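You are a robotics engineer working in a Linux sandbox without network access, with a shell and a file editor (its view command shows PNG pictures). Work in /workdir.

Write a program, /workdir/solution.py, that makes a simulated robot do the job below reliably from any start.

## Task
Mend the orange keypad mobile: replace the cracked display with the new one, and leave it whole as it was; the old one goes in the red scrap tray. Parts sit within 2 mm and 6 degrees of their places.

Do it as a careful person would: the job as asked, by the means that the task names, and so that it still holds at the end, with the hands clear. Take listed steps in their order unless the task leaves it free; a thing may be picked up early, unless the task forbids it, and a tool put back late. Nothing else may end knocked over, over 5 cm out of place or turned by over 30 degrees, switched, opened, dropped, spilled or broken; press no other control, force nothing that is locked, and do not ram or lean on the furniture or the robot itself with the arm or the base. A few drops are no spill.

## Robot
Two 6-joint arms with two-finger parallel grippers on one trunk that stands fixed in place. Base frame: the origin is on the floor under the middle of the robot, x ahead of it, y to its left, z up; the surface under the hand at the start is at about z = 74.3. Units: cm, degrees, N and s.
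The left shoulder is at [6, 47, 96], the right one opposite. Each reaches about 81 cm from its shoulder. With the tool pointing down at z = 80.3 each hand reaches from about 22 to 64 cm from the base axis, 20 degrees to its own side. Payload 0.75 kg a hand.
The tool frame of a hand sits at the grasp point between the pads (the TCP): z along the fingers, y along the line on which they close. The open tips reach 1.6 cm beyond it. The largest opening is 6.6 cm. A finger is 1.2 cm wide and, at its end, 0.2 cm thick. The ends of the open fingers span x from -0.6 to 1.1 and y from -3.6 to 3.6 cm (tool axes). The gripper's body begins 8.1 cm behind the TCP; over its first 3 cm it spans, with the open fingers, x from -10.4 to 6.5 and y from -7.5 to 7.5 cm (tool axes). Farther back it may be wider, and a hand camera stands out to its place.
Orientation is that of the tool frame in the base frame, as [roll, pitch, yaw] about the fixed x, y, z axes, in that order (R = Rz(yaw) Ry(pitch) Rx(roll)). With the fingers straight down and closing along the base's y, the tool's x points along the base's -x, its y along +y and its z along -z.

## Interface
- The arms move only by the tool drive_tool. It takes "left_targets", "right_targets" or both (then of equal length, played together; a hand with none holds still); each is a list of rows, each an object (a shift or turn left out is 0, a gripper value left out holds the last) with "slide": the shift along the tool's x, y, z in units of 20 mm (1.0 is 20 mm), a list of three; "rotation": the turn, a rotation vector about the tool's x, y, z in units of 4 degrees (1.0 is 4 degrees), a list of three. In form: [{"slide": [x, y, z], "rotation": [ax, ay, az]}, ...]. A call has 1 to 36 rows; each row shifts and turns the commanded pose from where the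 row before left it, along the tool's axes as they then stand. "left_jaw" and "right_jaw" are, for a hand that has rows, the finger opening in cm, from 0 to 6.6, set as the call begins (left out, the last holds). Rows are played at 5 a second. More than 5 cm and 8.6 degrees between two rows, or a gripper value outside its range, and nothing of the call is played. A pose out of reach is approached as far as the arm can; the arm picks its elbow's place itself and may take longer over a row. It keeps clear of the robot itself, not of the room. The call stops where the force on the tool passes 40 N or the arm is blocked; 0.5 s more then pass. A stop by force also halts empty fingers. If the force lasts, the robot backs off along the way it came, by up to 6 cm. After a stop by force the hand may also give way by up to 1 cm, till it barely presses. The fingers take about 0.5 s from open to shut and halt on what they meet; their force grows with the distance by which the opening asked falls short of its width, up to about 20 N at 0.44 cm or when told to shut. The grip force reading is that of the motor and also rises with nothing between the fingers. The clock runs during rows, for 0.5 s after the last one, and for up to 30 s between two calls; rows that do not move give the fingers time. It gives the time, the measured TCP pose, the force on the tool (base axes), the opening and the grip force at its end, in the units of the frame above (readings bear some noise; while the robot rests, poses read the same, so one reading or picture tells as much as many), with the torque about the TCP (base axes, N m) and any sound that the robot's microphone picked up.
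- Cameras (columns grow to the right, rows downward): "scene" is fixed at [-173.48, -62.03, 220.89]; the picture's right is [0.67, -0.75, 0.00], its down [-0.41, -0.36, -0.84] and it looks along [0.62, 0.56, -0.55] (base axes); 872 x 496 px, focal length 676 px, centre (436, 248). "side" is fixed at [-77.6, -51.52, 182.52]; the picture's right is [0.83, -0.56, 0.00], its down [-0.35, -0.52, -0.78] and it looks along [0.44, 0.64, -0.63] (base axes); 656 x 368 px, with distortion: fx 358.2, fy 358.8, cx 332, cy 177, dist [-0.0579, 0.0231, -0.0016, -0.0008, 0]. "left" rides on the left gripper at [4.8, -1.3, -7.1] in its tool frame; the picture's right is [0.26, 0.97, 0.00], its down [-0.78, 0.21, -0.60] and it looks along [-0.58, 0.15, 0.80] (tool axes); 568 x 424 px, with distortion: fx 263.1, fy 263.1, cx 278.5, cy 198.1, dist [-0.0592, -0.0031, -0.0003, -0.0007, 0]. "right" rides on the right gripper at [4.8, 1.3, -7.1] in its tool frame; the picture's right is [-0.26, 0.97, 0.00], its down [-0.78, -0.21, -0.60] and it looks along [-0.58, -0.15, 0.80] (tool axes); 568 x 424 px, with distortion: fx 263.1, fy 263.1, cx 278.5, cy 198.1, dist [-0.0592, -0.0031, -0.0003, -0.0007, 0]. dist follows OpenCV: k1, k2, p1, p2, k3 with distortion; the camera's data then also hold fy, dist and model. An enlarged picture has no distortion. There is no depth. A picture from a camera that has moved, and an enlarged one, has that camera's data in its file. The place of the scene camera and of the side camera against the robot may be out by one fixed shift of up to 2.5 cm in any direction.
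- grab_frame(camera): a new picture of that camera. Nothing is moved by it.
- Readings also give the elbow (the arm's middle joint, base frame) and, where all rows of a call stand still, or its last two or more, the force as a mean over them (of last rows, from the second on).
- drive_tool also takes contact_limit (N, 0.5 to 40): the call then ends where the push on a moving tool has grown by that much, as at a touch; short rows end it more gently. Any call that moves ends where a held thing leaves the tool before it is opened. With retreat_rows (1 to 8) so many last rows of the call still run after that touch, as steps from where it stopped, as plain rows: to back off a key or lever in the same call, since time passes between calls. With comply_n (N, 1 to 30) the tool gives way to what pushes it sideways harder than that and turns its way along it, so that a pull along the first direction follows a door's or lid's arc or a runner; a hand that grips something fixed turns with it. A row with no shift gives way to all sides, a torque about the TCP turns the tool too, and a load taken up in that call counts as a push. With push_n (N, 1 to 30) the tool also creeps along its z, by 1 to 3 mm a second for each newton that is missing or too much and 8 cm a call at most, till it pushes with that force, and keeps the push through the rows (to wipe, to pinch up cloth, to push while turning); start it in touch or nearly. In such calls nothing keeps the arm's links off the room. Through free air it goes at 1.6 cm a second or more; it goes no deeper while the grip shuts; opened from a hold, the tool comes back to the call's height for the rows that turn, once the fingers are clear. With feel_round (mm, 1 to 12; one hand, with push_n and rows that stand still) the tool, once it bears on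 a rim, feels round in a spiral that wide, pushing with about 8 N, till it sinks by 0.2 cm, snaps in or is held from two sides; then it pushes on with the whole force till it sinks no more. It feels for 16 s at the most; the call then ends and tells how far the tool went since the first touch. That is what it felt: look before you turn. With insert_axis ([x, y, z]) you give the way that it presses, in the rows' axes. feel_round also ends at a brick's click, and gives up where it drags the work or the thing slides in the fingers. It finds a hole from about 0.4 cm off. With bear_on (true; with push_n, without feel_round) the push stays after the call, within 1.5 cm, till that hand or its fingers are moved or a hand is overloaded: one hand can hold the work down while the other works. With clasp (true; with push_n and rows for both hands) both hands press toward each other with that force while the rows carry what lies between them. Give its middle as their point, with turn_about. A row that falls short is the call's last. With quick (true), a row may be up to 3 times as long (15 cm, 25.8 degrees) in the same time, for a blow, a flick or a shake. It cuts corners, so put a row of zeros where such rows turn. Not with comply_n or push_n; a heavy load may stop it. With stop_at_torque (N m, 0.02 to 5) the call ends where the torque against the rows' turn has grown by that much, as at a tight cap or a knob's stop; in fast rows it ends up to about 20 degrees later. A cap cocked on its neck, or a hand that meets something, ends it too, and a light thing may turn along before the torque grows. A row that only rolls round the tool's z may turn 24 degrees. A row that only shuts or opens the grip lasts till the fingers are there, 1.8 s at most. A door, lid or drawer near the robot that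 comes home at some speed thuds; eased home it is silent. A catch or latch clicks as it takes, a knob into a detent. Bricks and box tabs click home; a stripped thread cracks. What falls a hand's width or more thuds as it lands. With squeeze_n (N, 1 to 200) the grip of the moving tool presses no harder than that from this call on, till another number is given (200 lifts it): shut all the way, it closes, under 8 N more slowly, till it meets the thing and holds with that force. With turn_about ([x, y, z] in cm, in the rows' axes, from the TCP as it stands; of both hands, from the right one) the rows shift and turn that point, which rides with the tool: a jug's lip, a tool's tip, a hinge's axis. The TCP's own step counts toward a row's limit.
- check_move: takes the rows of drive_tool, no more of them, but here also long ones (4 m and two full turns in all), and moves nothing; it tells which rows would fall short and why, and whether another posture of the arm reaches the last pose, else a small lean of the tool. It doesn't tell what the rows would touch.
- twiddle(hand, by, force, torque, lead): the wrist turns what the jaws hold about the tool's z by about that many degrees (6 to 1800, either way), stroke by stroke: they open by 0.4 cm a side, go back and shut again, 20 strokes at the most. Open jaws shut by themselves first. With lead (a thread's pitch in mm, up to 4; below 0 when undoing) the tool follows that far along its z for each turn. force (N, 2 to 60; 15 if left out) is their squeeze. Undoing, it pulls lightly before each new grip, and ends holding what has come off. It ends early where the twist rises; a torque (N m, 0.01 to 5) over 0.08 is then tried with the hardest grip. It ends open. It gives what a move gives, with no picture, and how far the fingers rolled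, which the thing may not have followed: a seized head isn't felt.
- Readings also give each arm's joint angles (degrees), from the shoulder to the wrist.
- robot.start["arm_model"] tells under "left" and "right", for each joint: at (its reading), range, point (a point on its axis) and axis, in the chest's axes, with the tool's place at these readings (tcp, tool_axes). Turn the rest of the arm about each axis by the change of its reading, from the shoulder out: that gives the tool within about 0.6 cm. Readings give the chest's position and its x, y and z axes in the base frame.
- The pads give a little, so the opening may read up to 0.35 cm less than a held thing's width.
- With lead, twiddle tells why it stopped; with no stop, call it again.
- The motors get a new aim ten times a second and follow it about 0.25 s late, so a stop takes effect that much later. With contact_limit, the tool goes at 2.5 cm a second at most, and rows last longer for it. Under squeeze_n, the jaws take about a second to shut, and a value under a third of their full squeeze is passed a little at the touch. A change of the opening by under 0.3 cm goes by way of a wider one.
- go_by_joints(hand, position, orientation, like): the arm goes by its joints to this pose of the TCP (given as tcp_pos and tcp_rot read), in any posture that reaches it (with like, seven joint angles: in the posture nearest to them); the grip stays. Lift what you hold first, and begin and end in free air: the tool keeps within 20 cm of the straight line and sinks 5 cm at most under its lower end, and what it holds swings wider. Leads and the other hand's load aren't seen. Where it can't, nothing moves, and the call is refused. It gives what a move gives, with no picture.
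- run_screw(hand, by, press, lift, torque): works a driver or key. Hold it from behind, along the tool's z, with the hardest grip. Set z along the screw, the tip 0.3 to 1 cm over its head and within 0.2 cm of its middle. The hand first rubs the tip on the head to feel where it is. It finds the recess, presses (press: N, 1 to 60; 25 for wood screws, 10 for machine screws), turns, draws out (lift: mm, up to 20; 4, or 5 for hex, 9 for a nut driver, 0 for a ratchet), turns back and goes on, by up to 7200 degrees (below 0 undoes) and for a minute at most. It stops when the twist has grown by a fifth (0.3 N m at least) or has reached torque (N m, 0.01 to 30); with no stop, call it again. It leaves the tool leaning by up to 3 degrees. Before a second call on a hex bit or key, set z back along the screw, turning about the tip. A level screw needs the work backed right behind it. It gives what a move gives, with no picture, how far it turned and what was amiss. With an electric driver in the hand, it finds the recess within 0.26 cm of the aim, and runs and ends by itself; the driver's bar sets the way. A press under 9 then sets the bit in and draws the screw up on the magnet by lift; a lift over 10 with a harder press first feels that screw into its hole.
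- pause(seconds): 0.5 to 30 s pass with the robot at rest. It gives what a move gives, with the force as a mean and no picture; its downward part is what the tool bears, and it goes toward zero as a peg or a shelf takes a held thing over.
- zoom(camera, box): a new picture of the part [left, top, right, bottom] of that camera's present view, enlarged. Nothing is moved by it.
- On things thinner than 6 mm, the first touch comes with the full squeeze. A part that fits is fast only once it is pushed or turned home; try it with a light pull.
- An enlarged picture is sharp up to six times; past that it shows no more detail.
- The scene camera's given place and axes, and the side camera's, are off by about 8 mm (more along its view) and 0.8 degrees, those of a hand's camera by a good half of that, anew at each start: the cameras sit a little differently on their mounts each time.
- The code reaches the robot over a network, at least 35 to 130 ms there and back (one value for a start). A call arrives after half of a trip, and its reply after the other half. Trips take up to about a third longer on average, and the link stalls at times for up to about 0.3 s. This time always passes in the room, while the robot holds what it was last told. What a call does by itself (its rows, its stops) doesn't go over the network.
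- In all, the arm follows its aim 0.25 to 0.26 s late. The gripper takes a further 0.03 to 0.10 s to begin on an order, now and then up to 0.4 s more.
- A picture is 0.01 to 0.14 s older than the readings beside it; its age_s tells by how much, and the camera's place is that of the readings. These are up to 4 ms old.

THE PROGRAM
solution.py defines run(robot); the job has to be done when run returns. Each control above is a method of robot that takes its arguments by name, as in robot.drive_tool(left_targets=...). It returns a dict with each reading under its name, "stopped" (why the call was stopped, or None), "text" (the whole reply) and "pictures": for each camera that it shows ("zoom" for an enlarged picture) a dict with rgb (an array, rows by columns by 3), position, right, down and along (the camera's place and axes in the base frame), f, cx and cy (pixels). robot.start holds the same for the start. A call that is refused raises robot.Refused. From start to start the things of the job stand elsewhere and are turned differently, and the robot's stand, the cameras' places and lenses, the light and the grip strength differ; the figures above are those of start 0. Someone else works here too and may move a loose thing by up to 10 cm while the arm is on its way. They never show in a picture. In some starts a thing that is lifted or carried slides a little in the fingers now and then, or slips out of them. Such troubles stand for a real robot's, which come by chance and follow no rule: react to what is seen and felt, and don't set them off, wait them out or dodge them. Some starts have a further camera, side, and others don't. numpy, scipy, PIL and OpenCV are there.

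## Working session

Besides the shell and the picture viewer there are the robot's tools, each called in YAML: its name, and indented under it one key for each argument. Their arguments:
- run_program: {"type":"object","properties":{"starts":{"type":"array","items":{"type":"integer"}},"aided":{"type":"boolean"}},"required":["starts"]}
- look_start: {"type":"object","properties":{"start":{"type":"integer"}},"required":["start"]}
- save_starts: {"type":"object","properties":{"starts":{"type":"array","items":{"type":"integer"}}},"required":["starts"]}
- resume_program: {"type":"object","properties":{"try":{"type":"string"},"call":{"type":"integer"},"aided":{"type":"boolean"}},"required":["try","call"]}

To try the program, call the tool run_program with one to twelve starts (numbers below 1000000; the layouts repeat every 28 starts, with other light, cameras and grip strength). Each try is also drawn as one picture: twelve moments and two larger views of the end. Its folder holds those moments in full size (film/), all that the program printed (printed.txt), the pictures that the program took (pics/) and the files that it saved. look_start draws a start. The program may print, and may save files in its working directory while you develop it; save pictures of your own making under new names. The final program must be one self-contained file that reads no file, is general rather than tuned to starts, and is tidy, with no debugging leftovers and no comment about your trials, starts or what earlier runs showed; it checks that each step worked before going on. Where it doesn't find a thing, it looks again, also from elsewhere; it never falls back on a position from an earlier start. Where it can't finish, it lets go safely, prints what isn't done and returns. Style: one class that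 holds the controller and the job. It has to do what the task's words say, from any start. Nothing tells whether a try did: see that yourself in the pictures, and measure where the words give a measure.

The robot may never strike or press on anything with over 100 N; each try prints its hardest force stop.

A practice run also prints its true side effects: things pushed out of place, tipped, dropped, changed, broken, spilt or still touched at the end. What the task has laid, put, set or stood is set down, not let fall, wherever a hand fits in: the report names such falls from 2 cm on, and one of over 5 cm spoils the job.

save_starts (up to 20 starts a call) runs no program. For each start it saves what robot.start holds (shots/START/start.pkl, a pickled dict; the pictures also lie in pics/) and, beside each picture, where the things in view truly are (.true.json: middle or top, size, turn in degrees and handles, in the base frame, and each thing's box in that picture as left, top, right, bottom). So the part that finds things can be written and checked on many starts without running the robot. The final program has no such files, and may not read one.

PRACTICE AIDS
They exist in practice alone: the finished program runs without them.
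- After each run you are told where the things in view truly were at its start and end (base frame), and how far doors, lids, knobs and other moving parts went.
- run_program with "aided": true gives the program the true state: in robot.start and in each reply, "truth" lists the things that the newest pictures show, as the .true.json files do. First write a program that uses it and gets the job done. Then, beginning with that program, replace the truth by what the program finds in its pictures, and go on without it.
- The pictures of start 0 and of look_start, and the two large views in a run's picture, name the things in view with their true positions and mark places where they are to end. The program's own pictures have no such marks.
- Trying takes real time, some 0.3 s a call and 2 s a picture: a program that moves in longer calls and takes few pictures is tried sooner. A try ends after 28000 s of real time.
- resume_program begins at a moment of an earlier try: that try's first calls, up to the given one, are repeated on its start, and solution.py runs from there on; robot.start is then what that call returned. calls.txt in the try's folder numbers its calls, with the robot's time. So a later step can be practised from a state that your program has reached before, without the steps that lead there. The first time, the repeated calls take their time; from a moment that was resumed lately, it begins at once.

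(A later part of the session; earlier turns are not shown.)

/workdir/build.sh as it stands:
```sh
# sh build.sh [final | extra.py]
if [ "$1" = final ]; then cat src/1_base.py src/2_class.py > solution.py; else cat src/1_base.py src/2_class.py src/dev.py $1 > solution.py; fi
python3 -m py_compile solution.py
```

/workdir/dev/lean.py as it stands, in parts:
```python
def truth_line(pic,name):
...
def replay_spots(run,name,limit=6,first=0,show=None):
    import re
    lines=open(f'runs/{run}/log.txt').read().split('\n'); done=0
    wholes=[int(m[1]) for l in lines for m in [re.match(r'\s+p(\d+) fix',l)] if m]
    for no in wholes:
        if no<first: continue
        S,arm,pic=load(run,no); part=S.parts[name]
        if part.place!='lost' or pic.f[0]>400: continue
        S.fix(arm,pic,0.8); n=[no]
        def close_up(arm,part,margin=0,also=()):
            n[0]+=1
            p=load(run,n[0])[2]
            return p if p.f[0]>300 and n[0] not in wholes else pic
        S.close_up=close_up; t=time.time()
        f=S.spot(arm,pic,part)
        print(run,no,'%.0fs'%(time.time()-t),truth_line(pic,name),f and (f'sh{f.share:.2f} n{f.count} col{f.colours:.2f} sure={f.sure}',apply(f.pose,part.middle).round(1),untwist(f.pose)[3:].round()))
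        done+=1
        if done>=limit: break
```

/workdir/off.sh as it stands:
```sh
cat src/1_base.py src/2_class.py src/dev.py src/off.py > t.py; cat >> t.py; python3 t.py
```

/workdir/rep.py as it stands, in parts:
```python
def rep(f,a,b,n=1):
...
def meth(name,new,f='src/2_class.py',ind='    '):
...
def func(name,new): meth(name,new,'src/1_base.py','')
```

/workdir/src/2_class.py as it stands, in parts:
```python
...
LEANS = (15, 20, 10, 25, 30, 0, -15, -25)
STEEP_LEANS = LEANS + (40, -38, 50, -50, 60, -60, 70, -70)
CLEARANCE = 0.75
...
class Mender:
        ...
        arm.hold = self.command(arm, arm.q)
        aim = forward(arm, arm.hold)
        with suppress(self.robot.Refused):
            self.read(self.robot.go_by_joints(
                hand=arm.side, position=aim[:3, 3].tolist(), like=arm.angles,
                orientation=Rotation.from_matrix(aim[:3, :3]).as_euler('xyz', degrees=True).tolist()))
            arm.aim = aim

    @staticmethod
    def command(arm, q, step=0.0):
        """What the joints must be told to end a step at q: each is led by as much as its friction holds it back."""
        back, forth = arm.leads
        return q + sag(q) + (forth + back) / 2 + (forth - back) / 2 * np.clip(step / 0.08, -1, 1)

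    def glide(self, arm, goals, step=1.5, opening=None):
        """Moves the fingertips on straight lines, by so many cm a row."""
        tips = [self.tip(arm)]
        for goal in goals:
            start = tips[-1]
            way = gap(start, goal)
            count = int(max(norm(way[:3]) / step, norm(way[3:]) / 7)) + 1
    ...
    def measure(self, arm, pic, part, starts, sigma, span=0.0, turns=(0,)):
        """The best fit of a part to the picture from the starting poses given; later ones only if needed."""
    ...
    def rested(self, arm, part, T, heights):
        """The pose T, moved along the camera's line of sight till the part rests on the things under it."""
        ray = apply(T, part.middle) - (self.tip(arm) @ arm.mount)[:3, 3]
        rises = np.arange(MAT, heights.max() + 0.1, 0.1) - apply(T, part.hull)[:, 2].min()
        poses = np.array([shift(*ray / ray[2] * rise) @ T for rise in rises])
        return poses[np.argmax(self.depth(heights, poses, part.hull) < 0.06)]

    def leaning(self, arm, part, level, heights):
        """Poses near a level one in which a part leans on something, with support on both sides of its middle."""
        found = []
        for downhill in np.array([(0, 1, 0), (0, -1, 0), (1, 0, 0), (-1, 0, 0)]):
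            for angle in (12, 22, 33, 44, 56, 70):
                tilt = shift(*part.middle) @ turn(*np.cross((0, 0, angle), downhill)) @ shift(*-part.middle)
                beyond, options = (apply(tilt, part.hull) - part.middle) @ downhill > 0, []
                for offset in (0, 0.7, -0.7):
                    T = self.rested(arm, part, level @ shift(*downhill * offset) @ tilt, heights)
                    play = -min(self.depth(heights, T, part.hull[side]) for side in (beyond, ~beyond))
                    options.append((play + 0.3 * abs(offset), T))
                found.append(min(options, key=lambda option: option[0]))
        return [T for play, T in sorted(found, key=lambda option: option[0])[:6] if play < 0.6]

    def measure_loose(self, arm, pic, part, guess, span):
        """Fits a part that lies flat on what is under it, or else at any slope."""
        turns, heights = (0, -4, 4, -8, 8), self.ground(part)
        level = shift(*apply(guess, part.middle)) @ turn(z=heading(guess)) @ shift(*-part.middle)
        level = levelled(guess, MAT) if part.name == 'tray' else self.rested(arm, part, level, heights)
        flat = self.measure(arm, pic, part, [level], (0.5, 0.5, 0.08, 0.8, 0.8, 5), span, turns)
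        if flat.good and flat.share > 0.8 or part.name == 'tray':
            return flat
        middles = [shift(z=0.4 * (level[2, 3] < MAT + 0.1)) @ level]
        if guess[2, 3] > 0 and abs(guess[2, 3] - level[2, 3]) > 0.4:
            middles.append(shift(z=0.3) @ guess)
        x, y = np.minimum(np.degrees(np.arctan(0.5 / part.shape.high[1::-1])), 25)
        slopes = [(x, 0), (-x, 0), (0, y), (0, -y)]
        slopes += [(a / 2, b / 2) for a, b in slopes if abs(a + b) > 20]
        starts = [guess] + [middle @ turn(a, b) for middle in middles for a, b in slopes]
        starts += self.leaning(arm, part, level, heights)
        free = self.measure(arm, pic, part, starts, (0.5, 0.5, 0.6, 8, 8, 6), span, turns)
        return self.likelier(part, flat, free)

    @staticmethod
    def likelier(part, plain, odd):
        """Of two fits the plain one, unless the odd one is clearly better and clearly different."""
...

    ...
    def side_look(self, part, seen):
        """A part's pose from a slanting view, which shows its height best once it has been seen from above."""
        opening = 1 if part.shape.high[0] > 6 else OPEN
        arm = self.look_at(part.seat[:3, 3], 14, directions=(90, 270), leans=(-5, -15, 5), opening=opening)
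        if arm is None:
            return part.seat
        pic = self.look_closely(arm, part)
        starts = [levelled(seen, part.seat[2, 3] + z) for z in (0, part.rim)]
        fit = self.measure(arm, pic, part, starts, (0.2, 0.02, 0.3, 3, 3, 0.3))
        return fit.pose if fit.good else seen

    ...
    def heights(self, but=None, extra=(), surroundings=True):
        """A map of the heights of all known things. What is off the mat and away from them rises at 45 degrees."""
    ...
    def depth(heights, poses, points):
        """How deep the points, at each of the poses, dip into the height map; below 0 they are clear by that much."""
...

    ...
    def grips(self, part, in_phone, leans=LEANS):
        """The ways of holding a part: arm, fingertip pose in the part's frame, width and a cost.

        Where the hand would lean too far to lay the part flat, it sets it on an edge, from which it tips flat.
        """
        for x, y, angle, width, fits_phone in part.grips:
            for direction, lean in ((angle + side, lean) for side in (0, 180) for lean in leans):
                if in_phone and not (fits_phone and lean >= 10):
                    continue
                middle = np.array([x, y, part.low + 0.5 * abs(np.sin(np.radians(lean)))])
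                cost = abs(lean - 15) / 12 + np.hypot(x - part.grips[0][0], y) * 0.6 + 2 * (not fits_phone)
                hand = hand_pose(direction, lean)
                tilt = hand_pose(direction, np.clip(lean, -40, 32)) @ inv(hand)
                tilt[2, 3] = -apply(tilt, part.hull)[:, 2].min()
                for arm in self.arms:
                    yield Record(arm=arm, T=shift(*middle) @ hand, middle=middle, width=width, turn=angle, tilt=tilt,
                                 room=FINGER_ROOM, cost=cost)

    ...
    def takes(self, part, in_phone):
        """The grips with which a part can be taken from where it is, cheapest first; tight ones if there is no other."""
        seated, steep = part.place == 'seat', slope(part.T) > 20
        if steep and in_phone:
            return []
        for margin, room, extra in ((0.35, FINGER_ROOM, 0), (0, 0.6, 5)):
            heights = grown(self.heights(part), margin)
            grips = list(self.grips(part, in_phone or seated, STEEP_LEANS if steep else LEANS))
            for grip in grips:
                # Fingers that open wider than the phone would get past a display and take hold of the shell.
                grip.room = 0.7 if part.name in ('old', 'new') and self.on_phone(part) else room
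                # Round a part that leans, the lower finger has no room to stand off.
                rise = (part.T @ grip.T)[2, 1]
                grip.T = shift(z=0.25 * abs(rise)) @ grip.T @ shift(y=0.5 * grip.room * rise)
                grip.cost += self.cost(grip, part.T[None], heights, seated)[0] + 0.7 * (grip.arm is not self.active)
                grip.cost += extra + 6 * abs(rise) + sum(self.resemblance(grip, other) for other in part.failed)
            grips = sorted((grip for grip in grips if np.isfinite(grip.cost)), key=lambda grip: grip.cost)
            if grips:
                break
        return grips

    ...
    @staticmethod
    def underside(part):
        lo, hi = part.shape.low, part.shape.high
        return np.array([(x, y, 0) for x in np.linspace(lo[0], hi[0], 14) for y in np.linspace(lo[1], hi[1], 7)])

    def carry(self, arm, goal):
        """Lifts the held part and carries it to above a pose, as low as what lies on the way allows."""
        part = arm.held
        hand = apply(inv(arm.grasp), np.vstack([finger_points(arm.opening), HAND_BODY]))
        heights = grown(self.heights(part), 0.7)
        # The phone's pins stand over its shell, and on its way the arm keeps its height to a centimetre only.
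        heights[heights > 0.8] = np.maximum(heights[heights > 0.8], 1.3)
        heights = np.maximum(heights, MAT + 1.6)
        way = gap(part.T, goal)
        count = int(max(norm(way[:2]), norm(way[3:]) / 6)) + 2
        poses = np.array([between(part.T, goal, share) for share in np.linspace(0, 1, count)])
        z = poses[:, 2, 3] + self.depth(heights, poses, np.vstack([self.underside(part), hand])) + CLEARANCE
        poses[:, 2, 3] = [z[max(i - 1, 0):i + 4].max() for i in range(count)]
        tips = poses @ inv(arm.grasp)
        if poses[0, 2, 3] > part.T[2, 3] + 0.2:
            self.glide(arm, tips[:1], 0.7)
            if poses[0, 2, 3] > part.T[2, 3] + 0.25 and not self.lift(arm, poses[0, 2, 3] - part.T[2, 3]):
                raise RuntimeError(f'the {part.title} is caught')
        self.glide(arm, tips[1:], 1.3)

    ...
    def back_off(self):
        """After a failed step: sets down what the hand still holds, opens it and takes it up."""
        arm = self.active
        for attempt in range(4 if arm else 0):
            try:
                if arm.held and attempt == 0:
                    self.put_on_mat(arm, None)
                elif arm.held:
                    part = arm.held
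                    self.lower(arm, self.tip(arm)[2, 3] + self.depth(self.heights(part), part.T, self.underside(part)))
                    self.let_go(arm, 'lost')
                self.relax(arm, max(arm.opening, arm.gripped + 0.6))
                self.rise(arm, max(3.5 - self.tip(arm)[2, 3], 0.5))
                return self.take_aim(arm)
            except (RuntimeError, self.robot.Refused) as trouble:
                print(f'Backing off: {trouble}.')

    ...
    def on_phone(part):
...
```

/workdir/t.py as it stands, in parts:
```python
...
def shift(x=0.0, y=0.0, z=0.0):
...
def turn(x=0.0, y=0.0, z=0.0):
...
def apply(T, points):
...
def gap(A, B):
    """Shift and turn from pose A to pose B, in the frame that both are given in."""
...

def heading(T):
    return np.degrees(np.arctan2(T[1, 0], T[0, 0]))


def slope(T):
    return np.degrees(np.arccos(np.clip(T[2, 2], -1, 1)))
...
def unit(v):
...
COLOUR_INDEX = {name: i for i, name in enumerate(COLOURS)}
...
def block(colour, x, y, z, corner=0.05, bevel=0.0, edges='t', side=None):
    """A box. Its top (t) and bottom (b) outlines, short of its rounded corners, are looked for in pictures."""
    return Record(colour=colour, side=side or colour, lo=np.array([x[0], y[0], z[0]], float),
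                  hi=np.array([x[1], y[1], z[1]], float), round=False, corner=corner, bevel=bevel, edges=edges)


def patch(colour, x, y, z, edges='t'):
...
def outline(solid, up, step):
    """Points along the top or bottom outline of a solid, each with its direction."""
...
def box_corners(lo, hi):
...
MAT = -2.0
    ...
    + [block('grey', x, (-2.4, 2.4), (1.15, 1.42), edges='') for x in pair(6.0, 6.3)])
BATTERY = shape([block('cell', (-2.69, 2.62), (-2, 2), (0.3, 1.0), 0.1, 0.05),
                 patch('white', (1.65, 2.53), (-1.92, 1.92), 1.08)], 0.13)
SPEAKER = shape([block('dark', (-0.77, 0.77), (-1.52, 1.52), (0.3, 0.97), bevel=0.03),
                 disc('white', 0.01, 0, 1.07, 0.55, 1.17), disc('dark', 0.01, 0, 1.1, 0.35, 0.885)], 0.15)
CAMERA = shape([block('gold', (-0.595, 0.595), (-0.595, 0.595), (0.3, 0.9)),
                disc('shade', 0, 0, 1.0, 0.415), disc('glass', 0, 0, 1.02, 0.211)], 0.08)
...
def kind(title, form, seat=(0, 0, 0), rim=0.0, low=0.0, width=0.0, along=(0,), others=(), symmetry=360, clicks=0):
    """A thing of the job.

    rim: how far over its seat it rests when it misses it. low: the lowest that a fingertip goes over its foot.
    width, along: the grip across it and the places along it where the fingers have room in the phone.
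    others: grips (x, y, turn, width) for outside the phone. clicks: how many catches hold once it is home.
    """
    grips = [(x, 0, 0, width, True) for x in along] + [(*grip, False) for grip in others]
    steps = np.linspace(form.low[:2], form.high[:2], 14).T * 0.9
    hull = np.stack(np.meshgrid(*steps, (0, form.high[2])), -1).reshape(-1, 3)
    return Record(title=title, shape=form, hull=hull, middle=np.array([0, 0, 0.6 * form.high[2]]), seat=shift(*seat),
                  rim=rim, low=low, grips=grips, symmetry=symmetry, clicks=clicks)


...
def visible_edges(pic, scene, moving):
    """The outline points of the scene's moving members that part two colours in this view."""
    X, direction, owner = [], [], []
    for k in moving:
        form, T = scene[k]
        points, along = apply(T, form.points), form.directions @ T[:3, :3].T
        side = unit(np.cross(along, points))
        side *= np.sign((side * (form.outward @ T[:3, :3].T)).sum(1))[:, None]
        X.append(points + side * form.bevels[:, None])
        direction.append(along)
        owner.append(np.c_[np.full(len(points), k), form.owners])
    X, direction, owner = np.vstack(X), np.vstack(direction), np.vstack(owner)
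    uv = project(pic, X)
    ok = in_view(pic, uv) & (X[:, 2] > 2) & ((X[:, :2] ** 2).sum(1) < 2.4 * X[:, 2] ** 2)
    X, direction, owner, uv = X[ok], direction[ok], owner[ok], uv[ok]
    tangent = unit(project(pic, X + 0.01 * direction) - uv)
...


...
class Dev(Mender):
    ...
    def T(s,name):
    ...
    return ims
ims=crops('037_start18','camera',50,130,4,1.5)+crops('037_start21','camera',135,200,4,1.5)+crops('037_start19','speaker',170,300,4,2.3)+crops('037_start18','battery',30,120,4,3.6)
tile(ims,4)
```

View /workdir/m.png

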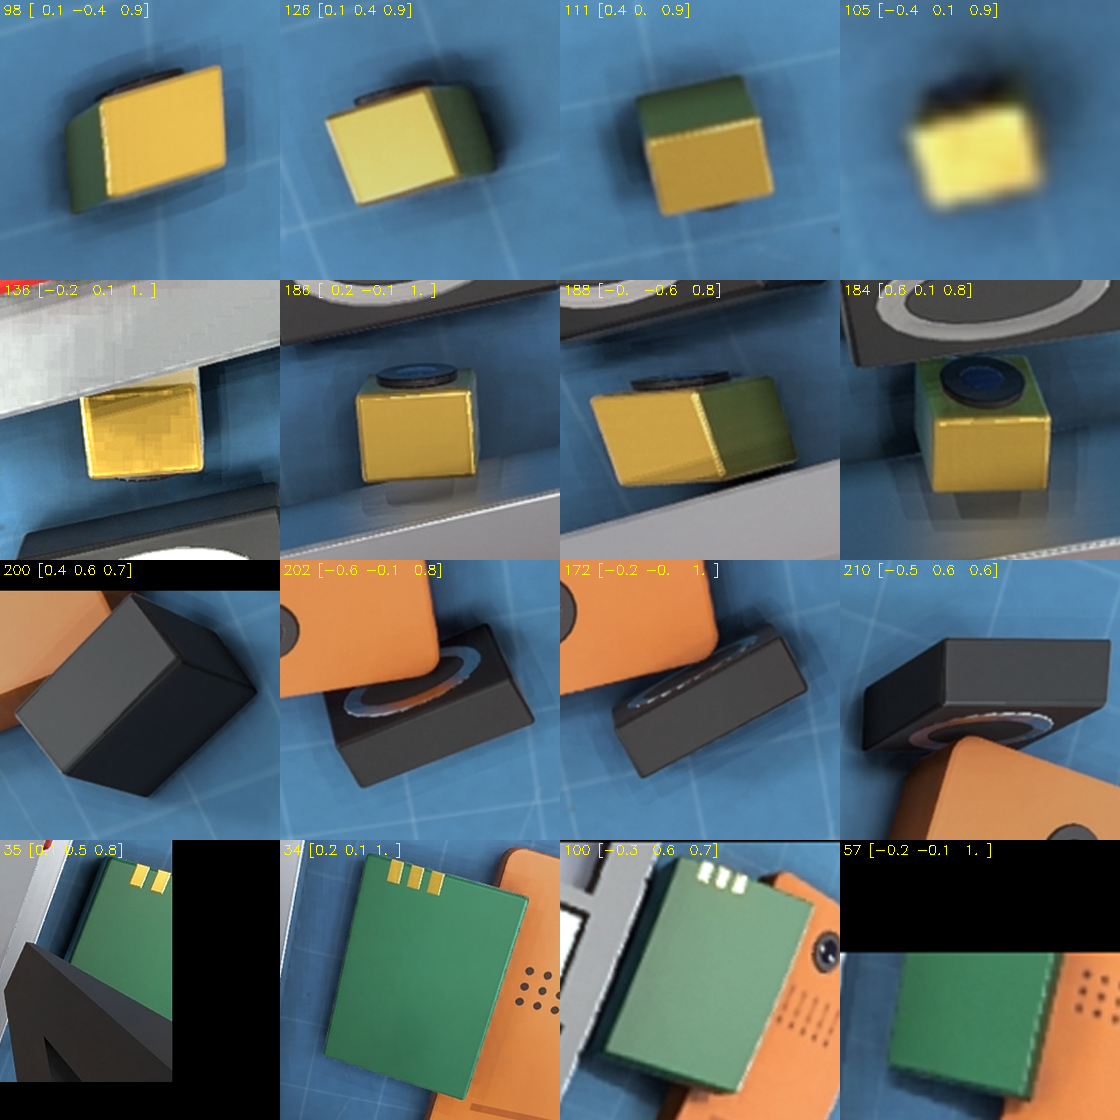

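```bash
cd /workdir && sh off.sh < dev/regress.py > before.txt; python3 - <<'E'
from rep import *
rep(1,'''    """A box. Its top (t) and bottom (b) outlines, short of its rounded corners, are looked for in pictures."""''',
'''    """A box. Its top (t) and bottom (b) outlines, short of its rounded corners, are looked for in pictures.

    Its other edges (o) are looked for only when it is seen from the side or from below.
    """''')
func('shape','''def other_edges(solid, step):
    yield from outline(solid, -1, step)
    for x, y, z in box_corners(solid.lo + solid.bevel, solid.hi - solid.bevel)[1::2]:
        for below in np.arange(step, z - solid.lo[2] - step / 2, step):
            yield np.array([x, y, z - below]), np.array([0, 0, 1.0])


def shape(solids, step=0.2):
    edges = [(point, direction, {'t': 1, 'b': -1, 'o': 0}[face], solid.bevel, i)
             for i, solid in enumerate(solids) for face in solid.edges for point, direction
             in (other_edges(solid, step) if face == 'o' else outline(solid, 1 if face == 't' else -1, step))]
    points, directions, ups, bevels, owners = map(np.array, zip(*edges))
    directions = unit(directions)
    lo, hi = np.array([s.lo for s in solids]), np.array([s.hi for s in solids])
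    return Record(lo=lo, hi=hi, round=np.array([s.round for s in solids]), low=lo.min(0), high=hi.max(0),
                  colour=np.array([[COLOUR_INDEX[s.colour], COLOUR_INDEX[s.side]] for s in solids]),
                  points=points, directions=directions, bevels=bevels, owners=owners, usual=ups != 0,
                  outward=np.cross(directions, [0, 0, 1.0]) + ups[:, None] * [0, 0, 1.0])
''')
rep(1,"""        X.append(points + side * form.bevels[:, None])
        direction.append(along)
        owner.append(np.c_[np.full(len(points), k), form.owners])
""","""        used = form.usual | (unit(T[:3, 3]) @ T[:3, 2] > -0.55)
        X.append((points + side * form.bevels[:, None])[used])
        direction.append(along[used])
        owner.append(np.c_[np.full(len(points), k), form.owners][used])
""")
rep(1,"""BATTERY = shape([block('cell', (-2.69, 2.62), (-2, 2), (0.3, 1.0), 0.1, 0.05),
                 patch('white', (1.65, 2.53), (-1.92, 1.92), 1.08)], 0.13)""","""BATTERY = shape([block('cell', (-2.69, 2.62), (-2, 2), (0, 1.0), 0.1, 0.05, 'to'),
                 patch('white', (1.65, 2.53), (-1.92, 1.92), 1.08)]
                + [patch('pad', (2.05, 2.6), (y - 0.15, y + 0.15), -0.01) for y in (-0.2, -0.7, -1.2)], 0.13)""")
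rep(1,"(-1.52, 1.52), (0.3, 0.97), bevel=0.03),","(-1.52, 1.52), (0, 0.97), bevel=0.03, edges='to'),")
rep(1,"(-0.595, 0.595), (0.3, 0.9)),","(-0.595, 0.595), (0, 0.9), edges='to'),")
rep(1,"""    steps = np.linspace(form.low[:2], form.high[:2], 14).T * 0.9
    hull = np.stack(np.meshgrid(*steps, (0, form.high[2])), -1).reshape(-1, 3)
    return Record(title=title, shape=form, hull=hull, middle=np.array([0, 0, 0.6 * form.high[2]]), seat=shift(*seat),
                  rim=rim, low=low, grips=grips, symmetry=symmetry, clicks=clicks)""","""    hull = np.stack(np.meshgrid(*np.linspace(form.low[:2], form.high[:2], 14).T, (0, form.high[2])), -1).reshape(-1, 3)
    return Record(title=title, shape=form, hull=hull, middle=np.array([0, 0, 0.55 * form.high[2]]), seat=shift(*seat),
                  long=form.high[0] > 5, rim=rim, low=low, grips=grips, symmetry=symmetry, clicks=clicks)""")
func('heading','''def heading(T):
    """The turn about the vertical, by whichever of the x and y axes lies flatter."""
    x, y = (T[0, 0], T[1, 0]) if abs(T[2, 0]) < abs(T[2, 1]) + 0.3 else (T[1, 1], -T[0, 1])
    return np.degrees(np.arctan2(y, x))
''')
rep(2,"""        rises = np.arange(MAT, heights.max() + 0.1, 0.1) - apply(T, part.hull)[:, 2].min()
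""","""        hull = part.hull * (0.88, 0.88, 1)
        rises = np.arange(MAT, heights.max() + 0.1, 0.1) - apply(T, hull)[:, 2].min()
""")
rep(2,"return poses[np.argmax(self.depth(heights, poses, part.hull) < 0.06)]","return poses[np.argmax(self.depth(heights, poses, hull) < 0.06)]")
rep(2,"""                tilt = shift(*part.middle) @ turn(*np.cross((0, 0, angle), downhill)) @ shift(*-part.middle)
""","""                tilt = self.tipped(part, np.cross((0, 0, angle), downhill))
""")
rep(2,"play = -min(self.depth(heights, T, part.hull[side]) for side in (beyond, ~beyond))","play = -min(self.depth(heights, T, part.hull[side] * 0.9) for side in (beyond, ~beyond))")
rep(2,"""    def leaning(self""","""    @staticmethod
    def tipped(part, vector):
        return shift(*part.middle) @ turn(*vector) @ shift(*-part.middle)

    def leaning(self""")
rep(2,"""        free = self.measure(arm, pic, part, starts, (0.5, 0.5, 0.6, 8, 8, 6), span, turns)
        return self.likelier(part, flat, free)
""","""        best = self.likelier(part, flat, self.measure(arm, pic, part, starts, (0.5, 0.5, 0.6, 8, 8, 6), span, turns))
        if part.long or best.share > 0.8 and slope(best.pose) < 60:
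            return best
        # A small part may have tumbled. Where its faces look alike, the turn nearest to the guess counts.
        fits = []
        for vector in ((90, 0), (-90, 0), (0, 90), (0, -90), (180, 0), (0, 180)):
            starts = [self.rested(arm, part, level @ turn(z=angle) @ self.tipped(part, vector), heights)
                      for angle in (0, 15, -15, 30, -30)[:5 if part.symmetry == 90 else 3]]
            fits.append(self.measure(arm, pic, part, starts, (0.5, 0.5, 0.4, 8, 8, 8), span))
        tumbled = max(fits, key=lambda fit: fit.score - norm(gap(guess, fit.pose)[3:]) / 1500)
        return self.likelier(part, best, tumbled)
""")
meth('underside','')
rep(2,"    @staticmethod\n    def carry","    def carry")
rep(2,"np.vstack([self.underside(part), hand])","np.vstack([part.hull, hand])")
rep(2,"part.T, self.underside(part)))","part.T, part.hull))")
meth('on_phone','''    def on_jig(part):
        points = apply(part.T, part.hull)
        return part.place == 'seat' or ((np.abs(points[:, :2]) < (8.8, 3.8)).all(1) & (points[:, 2] > -0.5)).any()
''')
rep(2,"self.on_phone(","self.on_jig(",0)
rep(2,"part.shape.high[0] > 6","part.long",0)
rep(2,"STEEP_LEANS = LEANS + (40, -38, 50, -50, 60, -60, 70, -70)","STEEP_LEANS = LEANS + tuple(sign * lean for lean in range(38, 160, 10) for sign in (1, -1))")
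rep(2,"""                if in_phone and not (fits_phone and lean >= 10):
                    continue
                middle = np.array([x, y, part.low + 0.5 * abs(np.sin(np.radians(lean)))])
""","""                if in_phone and not (fits_phone and lean >= 10) or part.long and abs(lean) > 70:
                    continue
                z = part.low + 0.5 * abs(np.sin(np.radians(lean))) if part.long or abs(lean) < 45 else part.middle[2]
                middle = np.array([x, y, z])
""")
rep(2,"np.clip(lean, -40, 32)","np.clip(lean, -46, 35)")
rep(2,"""            grips = list(self.grips(part, in_phone or seated, STEEP_LEANS if steep else LEANS))
""","""            grips = [grip for grip in self.grips(part, in_phone or seated, STEEP_LEANS if steep else LEANS)
                     if slope(part.T @ grip.T) > 120]
""")
E
grep -n "def carry" -B3 src/2_class.py; sh build.sh; sh off.sh < dev/regress.py > after.txt; diff before.txt after.txt
```

```text
901-        """Points on the jig's rim that a picture of a part's seat should take in."""
902-        return [(part.seat[0, 3] + x, y, 0) for x in (-3, 3) for y in (-3.8, 3.8)]
903-
904:    def carry(self, arm, goal):
1,3c1,3
< 030_start0 26 speaker seat k1.0 sh0.15 n19 col0.44
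< 030_start0 26 speaker seat k2.6 sh0.19 n24 col0.44
< 031_start3 20 battery seat k2.5 sh0.42 n75 col0.58
---
> 030_start0 26 speaker seat k1.0 sh0.15 n19 col0.43
> 030_start0 26 speaker seat k2.6 sh0.19 n24 col0.43
> 031_start3 20 battery seat k2.5 sh0.45 n75 col0.58
5,7c5,7
< 032_start1 90 board loose k1.0 sh0.45 n99 col0.69
< 032_start7 64 board hand k1.0 sh0.34 n45 col0.63
< 032_start7 64 board hand k2.2 sh0.34 n42 col0.60
---
> 032_start1 90 board loose k1.0 sh0.45 n99 col0.71
> 032_start7 64 board hand k1.0 sh0.32 n43 col0.67
> 032_start7 64 board hand k2.2 sh0.34 n41 col0.68
13,16c13,16
< speaker 40 p5 [0.84 0.44 0.85 0.44] p50 [1.   0.7  0.99 0.69] err95 [0.11 0.11]
< camera 37 p5 [0.89 0.61 0.75 0.55] p50 [0.98 0.75 0.83 0.68] err95 [0.08 0.1 ]
< frame 39 p5 [0.81 0.25 0.79 0.33] p50 [0.91 0.54 0.9  0.68] err95 [0.09 0.09]
< board 52 p5 [0.44 0.62 0.52 0.59] p50 [0.81 0.76 0.77 0.73] err95 [0.16 0.17]
---
> speaker 40 p5 [0.84 0.43 0.85 0.43] p50 [1.   0.68 0.99 0.67] err95 [0.11 0.11]
> camera 37 p5 [0.89 0.58 0.75 0.53] p50 [0.98 0.71 0.82 0.64] err95 [0.08 0.1 ]
> frame 39 p5 [0.81 0.25 0.79 0.32] p50 [0.91 0.54 0.9  0.68] err95 [0.09 0.09]
> board 52 p5 [0.44 0.61 0.49 0.59] p50 [0.81 0.75 0.77 0.73] err95 [0.16 0.17]
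```

```bash
cd /workdir && sed -i "s/apply(f.pose,part.middle).round(1),untwist(f.pose)\[3:\].round()/apply(f.pose,part.middle).round(1),'up',f.pose[:3,2].round(1)/" dev/lean.py && (cat dev/lean.py; cat <<'E'
replay_spots('037_start18','battery',1,28)
replay_spots('037_start18','camera',6,42)
replay_spots('037_start21','camera',6,137)
replay_spots('037_start19','speaker',6,164)
E
) | sh off.sh | sed 's/037_start//; s/array//g'; grep -m8 "see battery" runs/037_start18/log.txt | tail -4 | cut -c1-100
```

```text
18 30 20s T 2.8,-7.2 top0.1 t164 ('sh0.92 n141 col0.88 sure=True', ([ 2.8, -7.3, -1.1]), 'up', ([ 0. , -0.3, -1. ]))
18 43 21s T 12.1,-0.9 top-0.8 t90 ('sh1.00 n64 col-0.36 sure=True', ([5.2, 0. , 2. ]), 'up', ([ 0. , -0.1, -1. ]))
18 47 1s T 12.1,-0.9 top-0.8 t90 None
18 48 12s T 12.1,-0.9 top-0.8 t90 None
18 51 1s T 12.1,-0.9 top-0.8 t90 None
18 52 7s T 12.1,-0.9 top-0.8 t90 ('sh0.69 n36 col0.89 sure=False', ([12.2, -0.6, -2.6]), 'up', ([1., 0., 0.]))
18 54 12s T 12.1,-0.9 top-0.8 t90 ('sh0.49 n46 col0.38 sure=False', ([ -3. , -24.2,  -0.8]), 'up', ([ 0. , -0.6,  0.8]))
21 137 13s T 9.5,-0.2 top-0.8 t90 ('sh0.83 n39 col0.79 sure=False', ([ 9.6, -0.2, -1.8]), 'up', ([-1. ,  0.2, -0. ]))
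21 140 12s T 9.5,-0.2 top-0.8 t90 ('sh0.70 n33 col0.28 sure=False', ([ 9.5, -0.2, -1.8]), 'up', ([-1. ,  0.2, -0. ]))
21 143 13s T 9.5,-0.2 top-0.8 t90 ('sh0.55 n48 col0.72 sure=False', ([ 9.4, -0.1, -0.7]), 'up', ([-0.3, -1. ,  0.1]))
21 146 7s unseen None
21 148 8s T 9.5,-0.2 top-0.8 t90 ('sh0.51 n45 col0.77 sure=False', ([ 9.3,  0. , -1.7]), 'up', ([-0. , -1. , -0.1]))
21 150 1s T 9.5,-0.2 top-0.8 t90 None
19 165 6s T 5.5,-8.8 top-0.5 t90 ('sh0.82 n27 col0.66 sure=False', ([ 5.3, -8.5, -0.2]), 'up', ([-1. , -0.3,  0. ]))
19 167 14s T 5.5,-8.8 top-0.5 t90 ('sh0.94 n31 col0.79 sure=False', ([ 5.7, -9.1, -2.3]), 'up', ([-1. , -0.2,  0.1]))
19 171 16s T 5.5,-8.8 top-0.5 t90 ('sh0.67 n30 col0.80 sure=False', ([ 5.7, -8.7, -2.4]), 'up', ([-1. , -0.3,  0. ]))
19 175 15s T 5.5,-8.8 top-0.5 t90 None
19 179 6s T 5.5,-8.8 top-0.5 t90 ('sh0.89 n54 col0.56 sure=True', ([ 5.4, -8.9, -1.3]), 'up', ([-1. , -0.3,  0. ]))
19 183 14s T 5.5,-8.8 top-0.5 t90 None
   p31 see battery BAD sh0.22 n28 col0.56 [ 1.89 -7.55 -2.   -0.03  0.04 83.48] d [-0.86 -0.3  -0.  
   p31 see battery BAD sh0.36 n50 col0.50 [  2.02  -8.06  -1.5  -12.82  12.04  89.03] d [ -0.73  -0.
   p31 see battery BAD sh0.29 n30 col0.61 [  1.41  -7.57  -2.     0.02   0.02 179.71] d [ -1.34  -0.
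   p31 see battery ok sh0.45 n63 col0.65 [  1.79  -7.41  -1.49  -0.5   23.86 178.22] d [ -0.96  -0.1
```

```bash
cd /workdir && ls && wc src/*.py && cat build.sh off.sh && cat dev/lean.py
```

```text
__pycache__
after.txt
b.sh
before.txt
build.sh
d7.pkl
dev
fing.py
fits7.pkl
lay.py
lg.sh
m.png
m2.png
mk.sh
mont.py
mv.py
off.sh
pics
plot.py
rep.py
runs
shots
sm.py
solution.py
src
start0
t.py
top.py
v.sh
w.sh
   667   4839  34628 src/1_base.py
  1150   7685  62606 src/2_class.py
    98    385   6823 src/dev.py
    50    165   3583 src/off.py
    25     70   1152 src/x_drop.py
    37    120   1949 src/x_edge.py
    19     71   1062 src/x_hold.py
     4     10    131 src/x_survey.py
  2050  13345 111934 total
# sh build.sh [final | extra.py]
if [ "$1" = final ]; then cat src/1_base.py src/2_class.py > solution.py; else cat src/1_base.py src/2_class.py src/dev.py $1 > solution.py; fi
python3 -m py_compile solution.py
cat src/1_base.py src/2_class.py src/dev.py src/off.py > t.py; cat >> t.py; python3 t.py
def truth_line(pic,name):
    t=pic.truth.get(name); o=pic.origin
    return f"T {o[1]-t['centre'][1]:.1f},{t['centre'][0]-o[0]:.1f} top{t['foot_top_z'][1]-76.3:.1f} t{t.get('tilt')}" if t else 'unseen'
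def replay_spots(run,name,limit=6,first=0,show=None):
    import re
    lines=open(f'runs/{run}/log.txt').read().split('\n'); done=0
    wholes=[int(m[1]) for l in lines for m in [re.match(r'\s+p(\d+) fix',l)] if m]
    for no in wholes:
        if no<first: continue
        S,arm,pic=load(run,no); part=S.parts[name]
        if part.place!='lost' or pic.f[0]>400: continue
        S.fix(arm,pic,0.8); n=[no]
        def close_up(arm,part,margin=0,also=()):
            n[0]+=1
            p=load(run,n[0])[2]
            return p if p.f[0]>300 and n[0] not in wholes else pic
        S.close_up=close_up; t=time.time()
        f=S.spot(arm,pic,part)
        print(run,no,'%.0fs'%(time.time()-t),truth_line(pic,name),f and (f'sh{f.share:.2f} n{f.count} col{f.colours:.2f} sure={f.sure}',apply(f.pose,part.middle).round(1),'up',f.pose[:3,2].round(1)))
        done+=1
        if done>=limit: break
```

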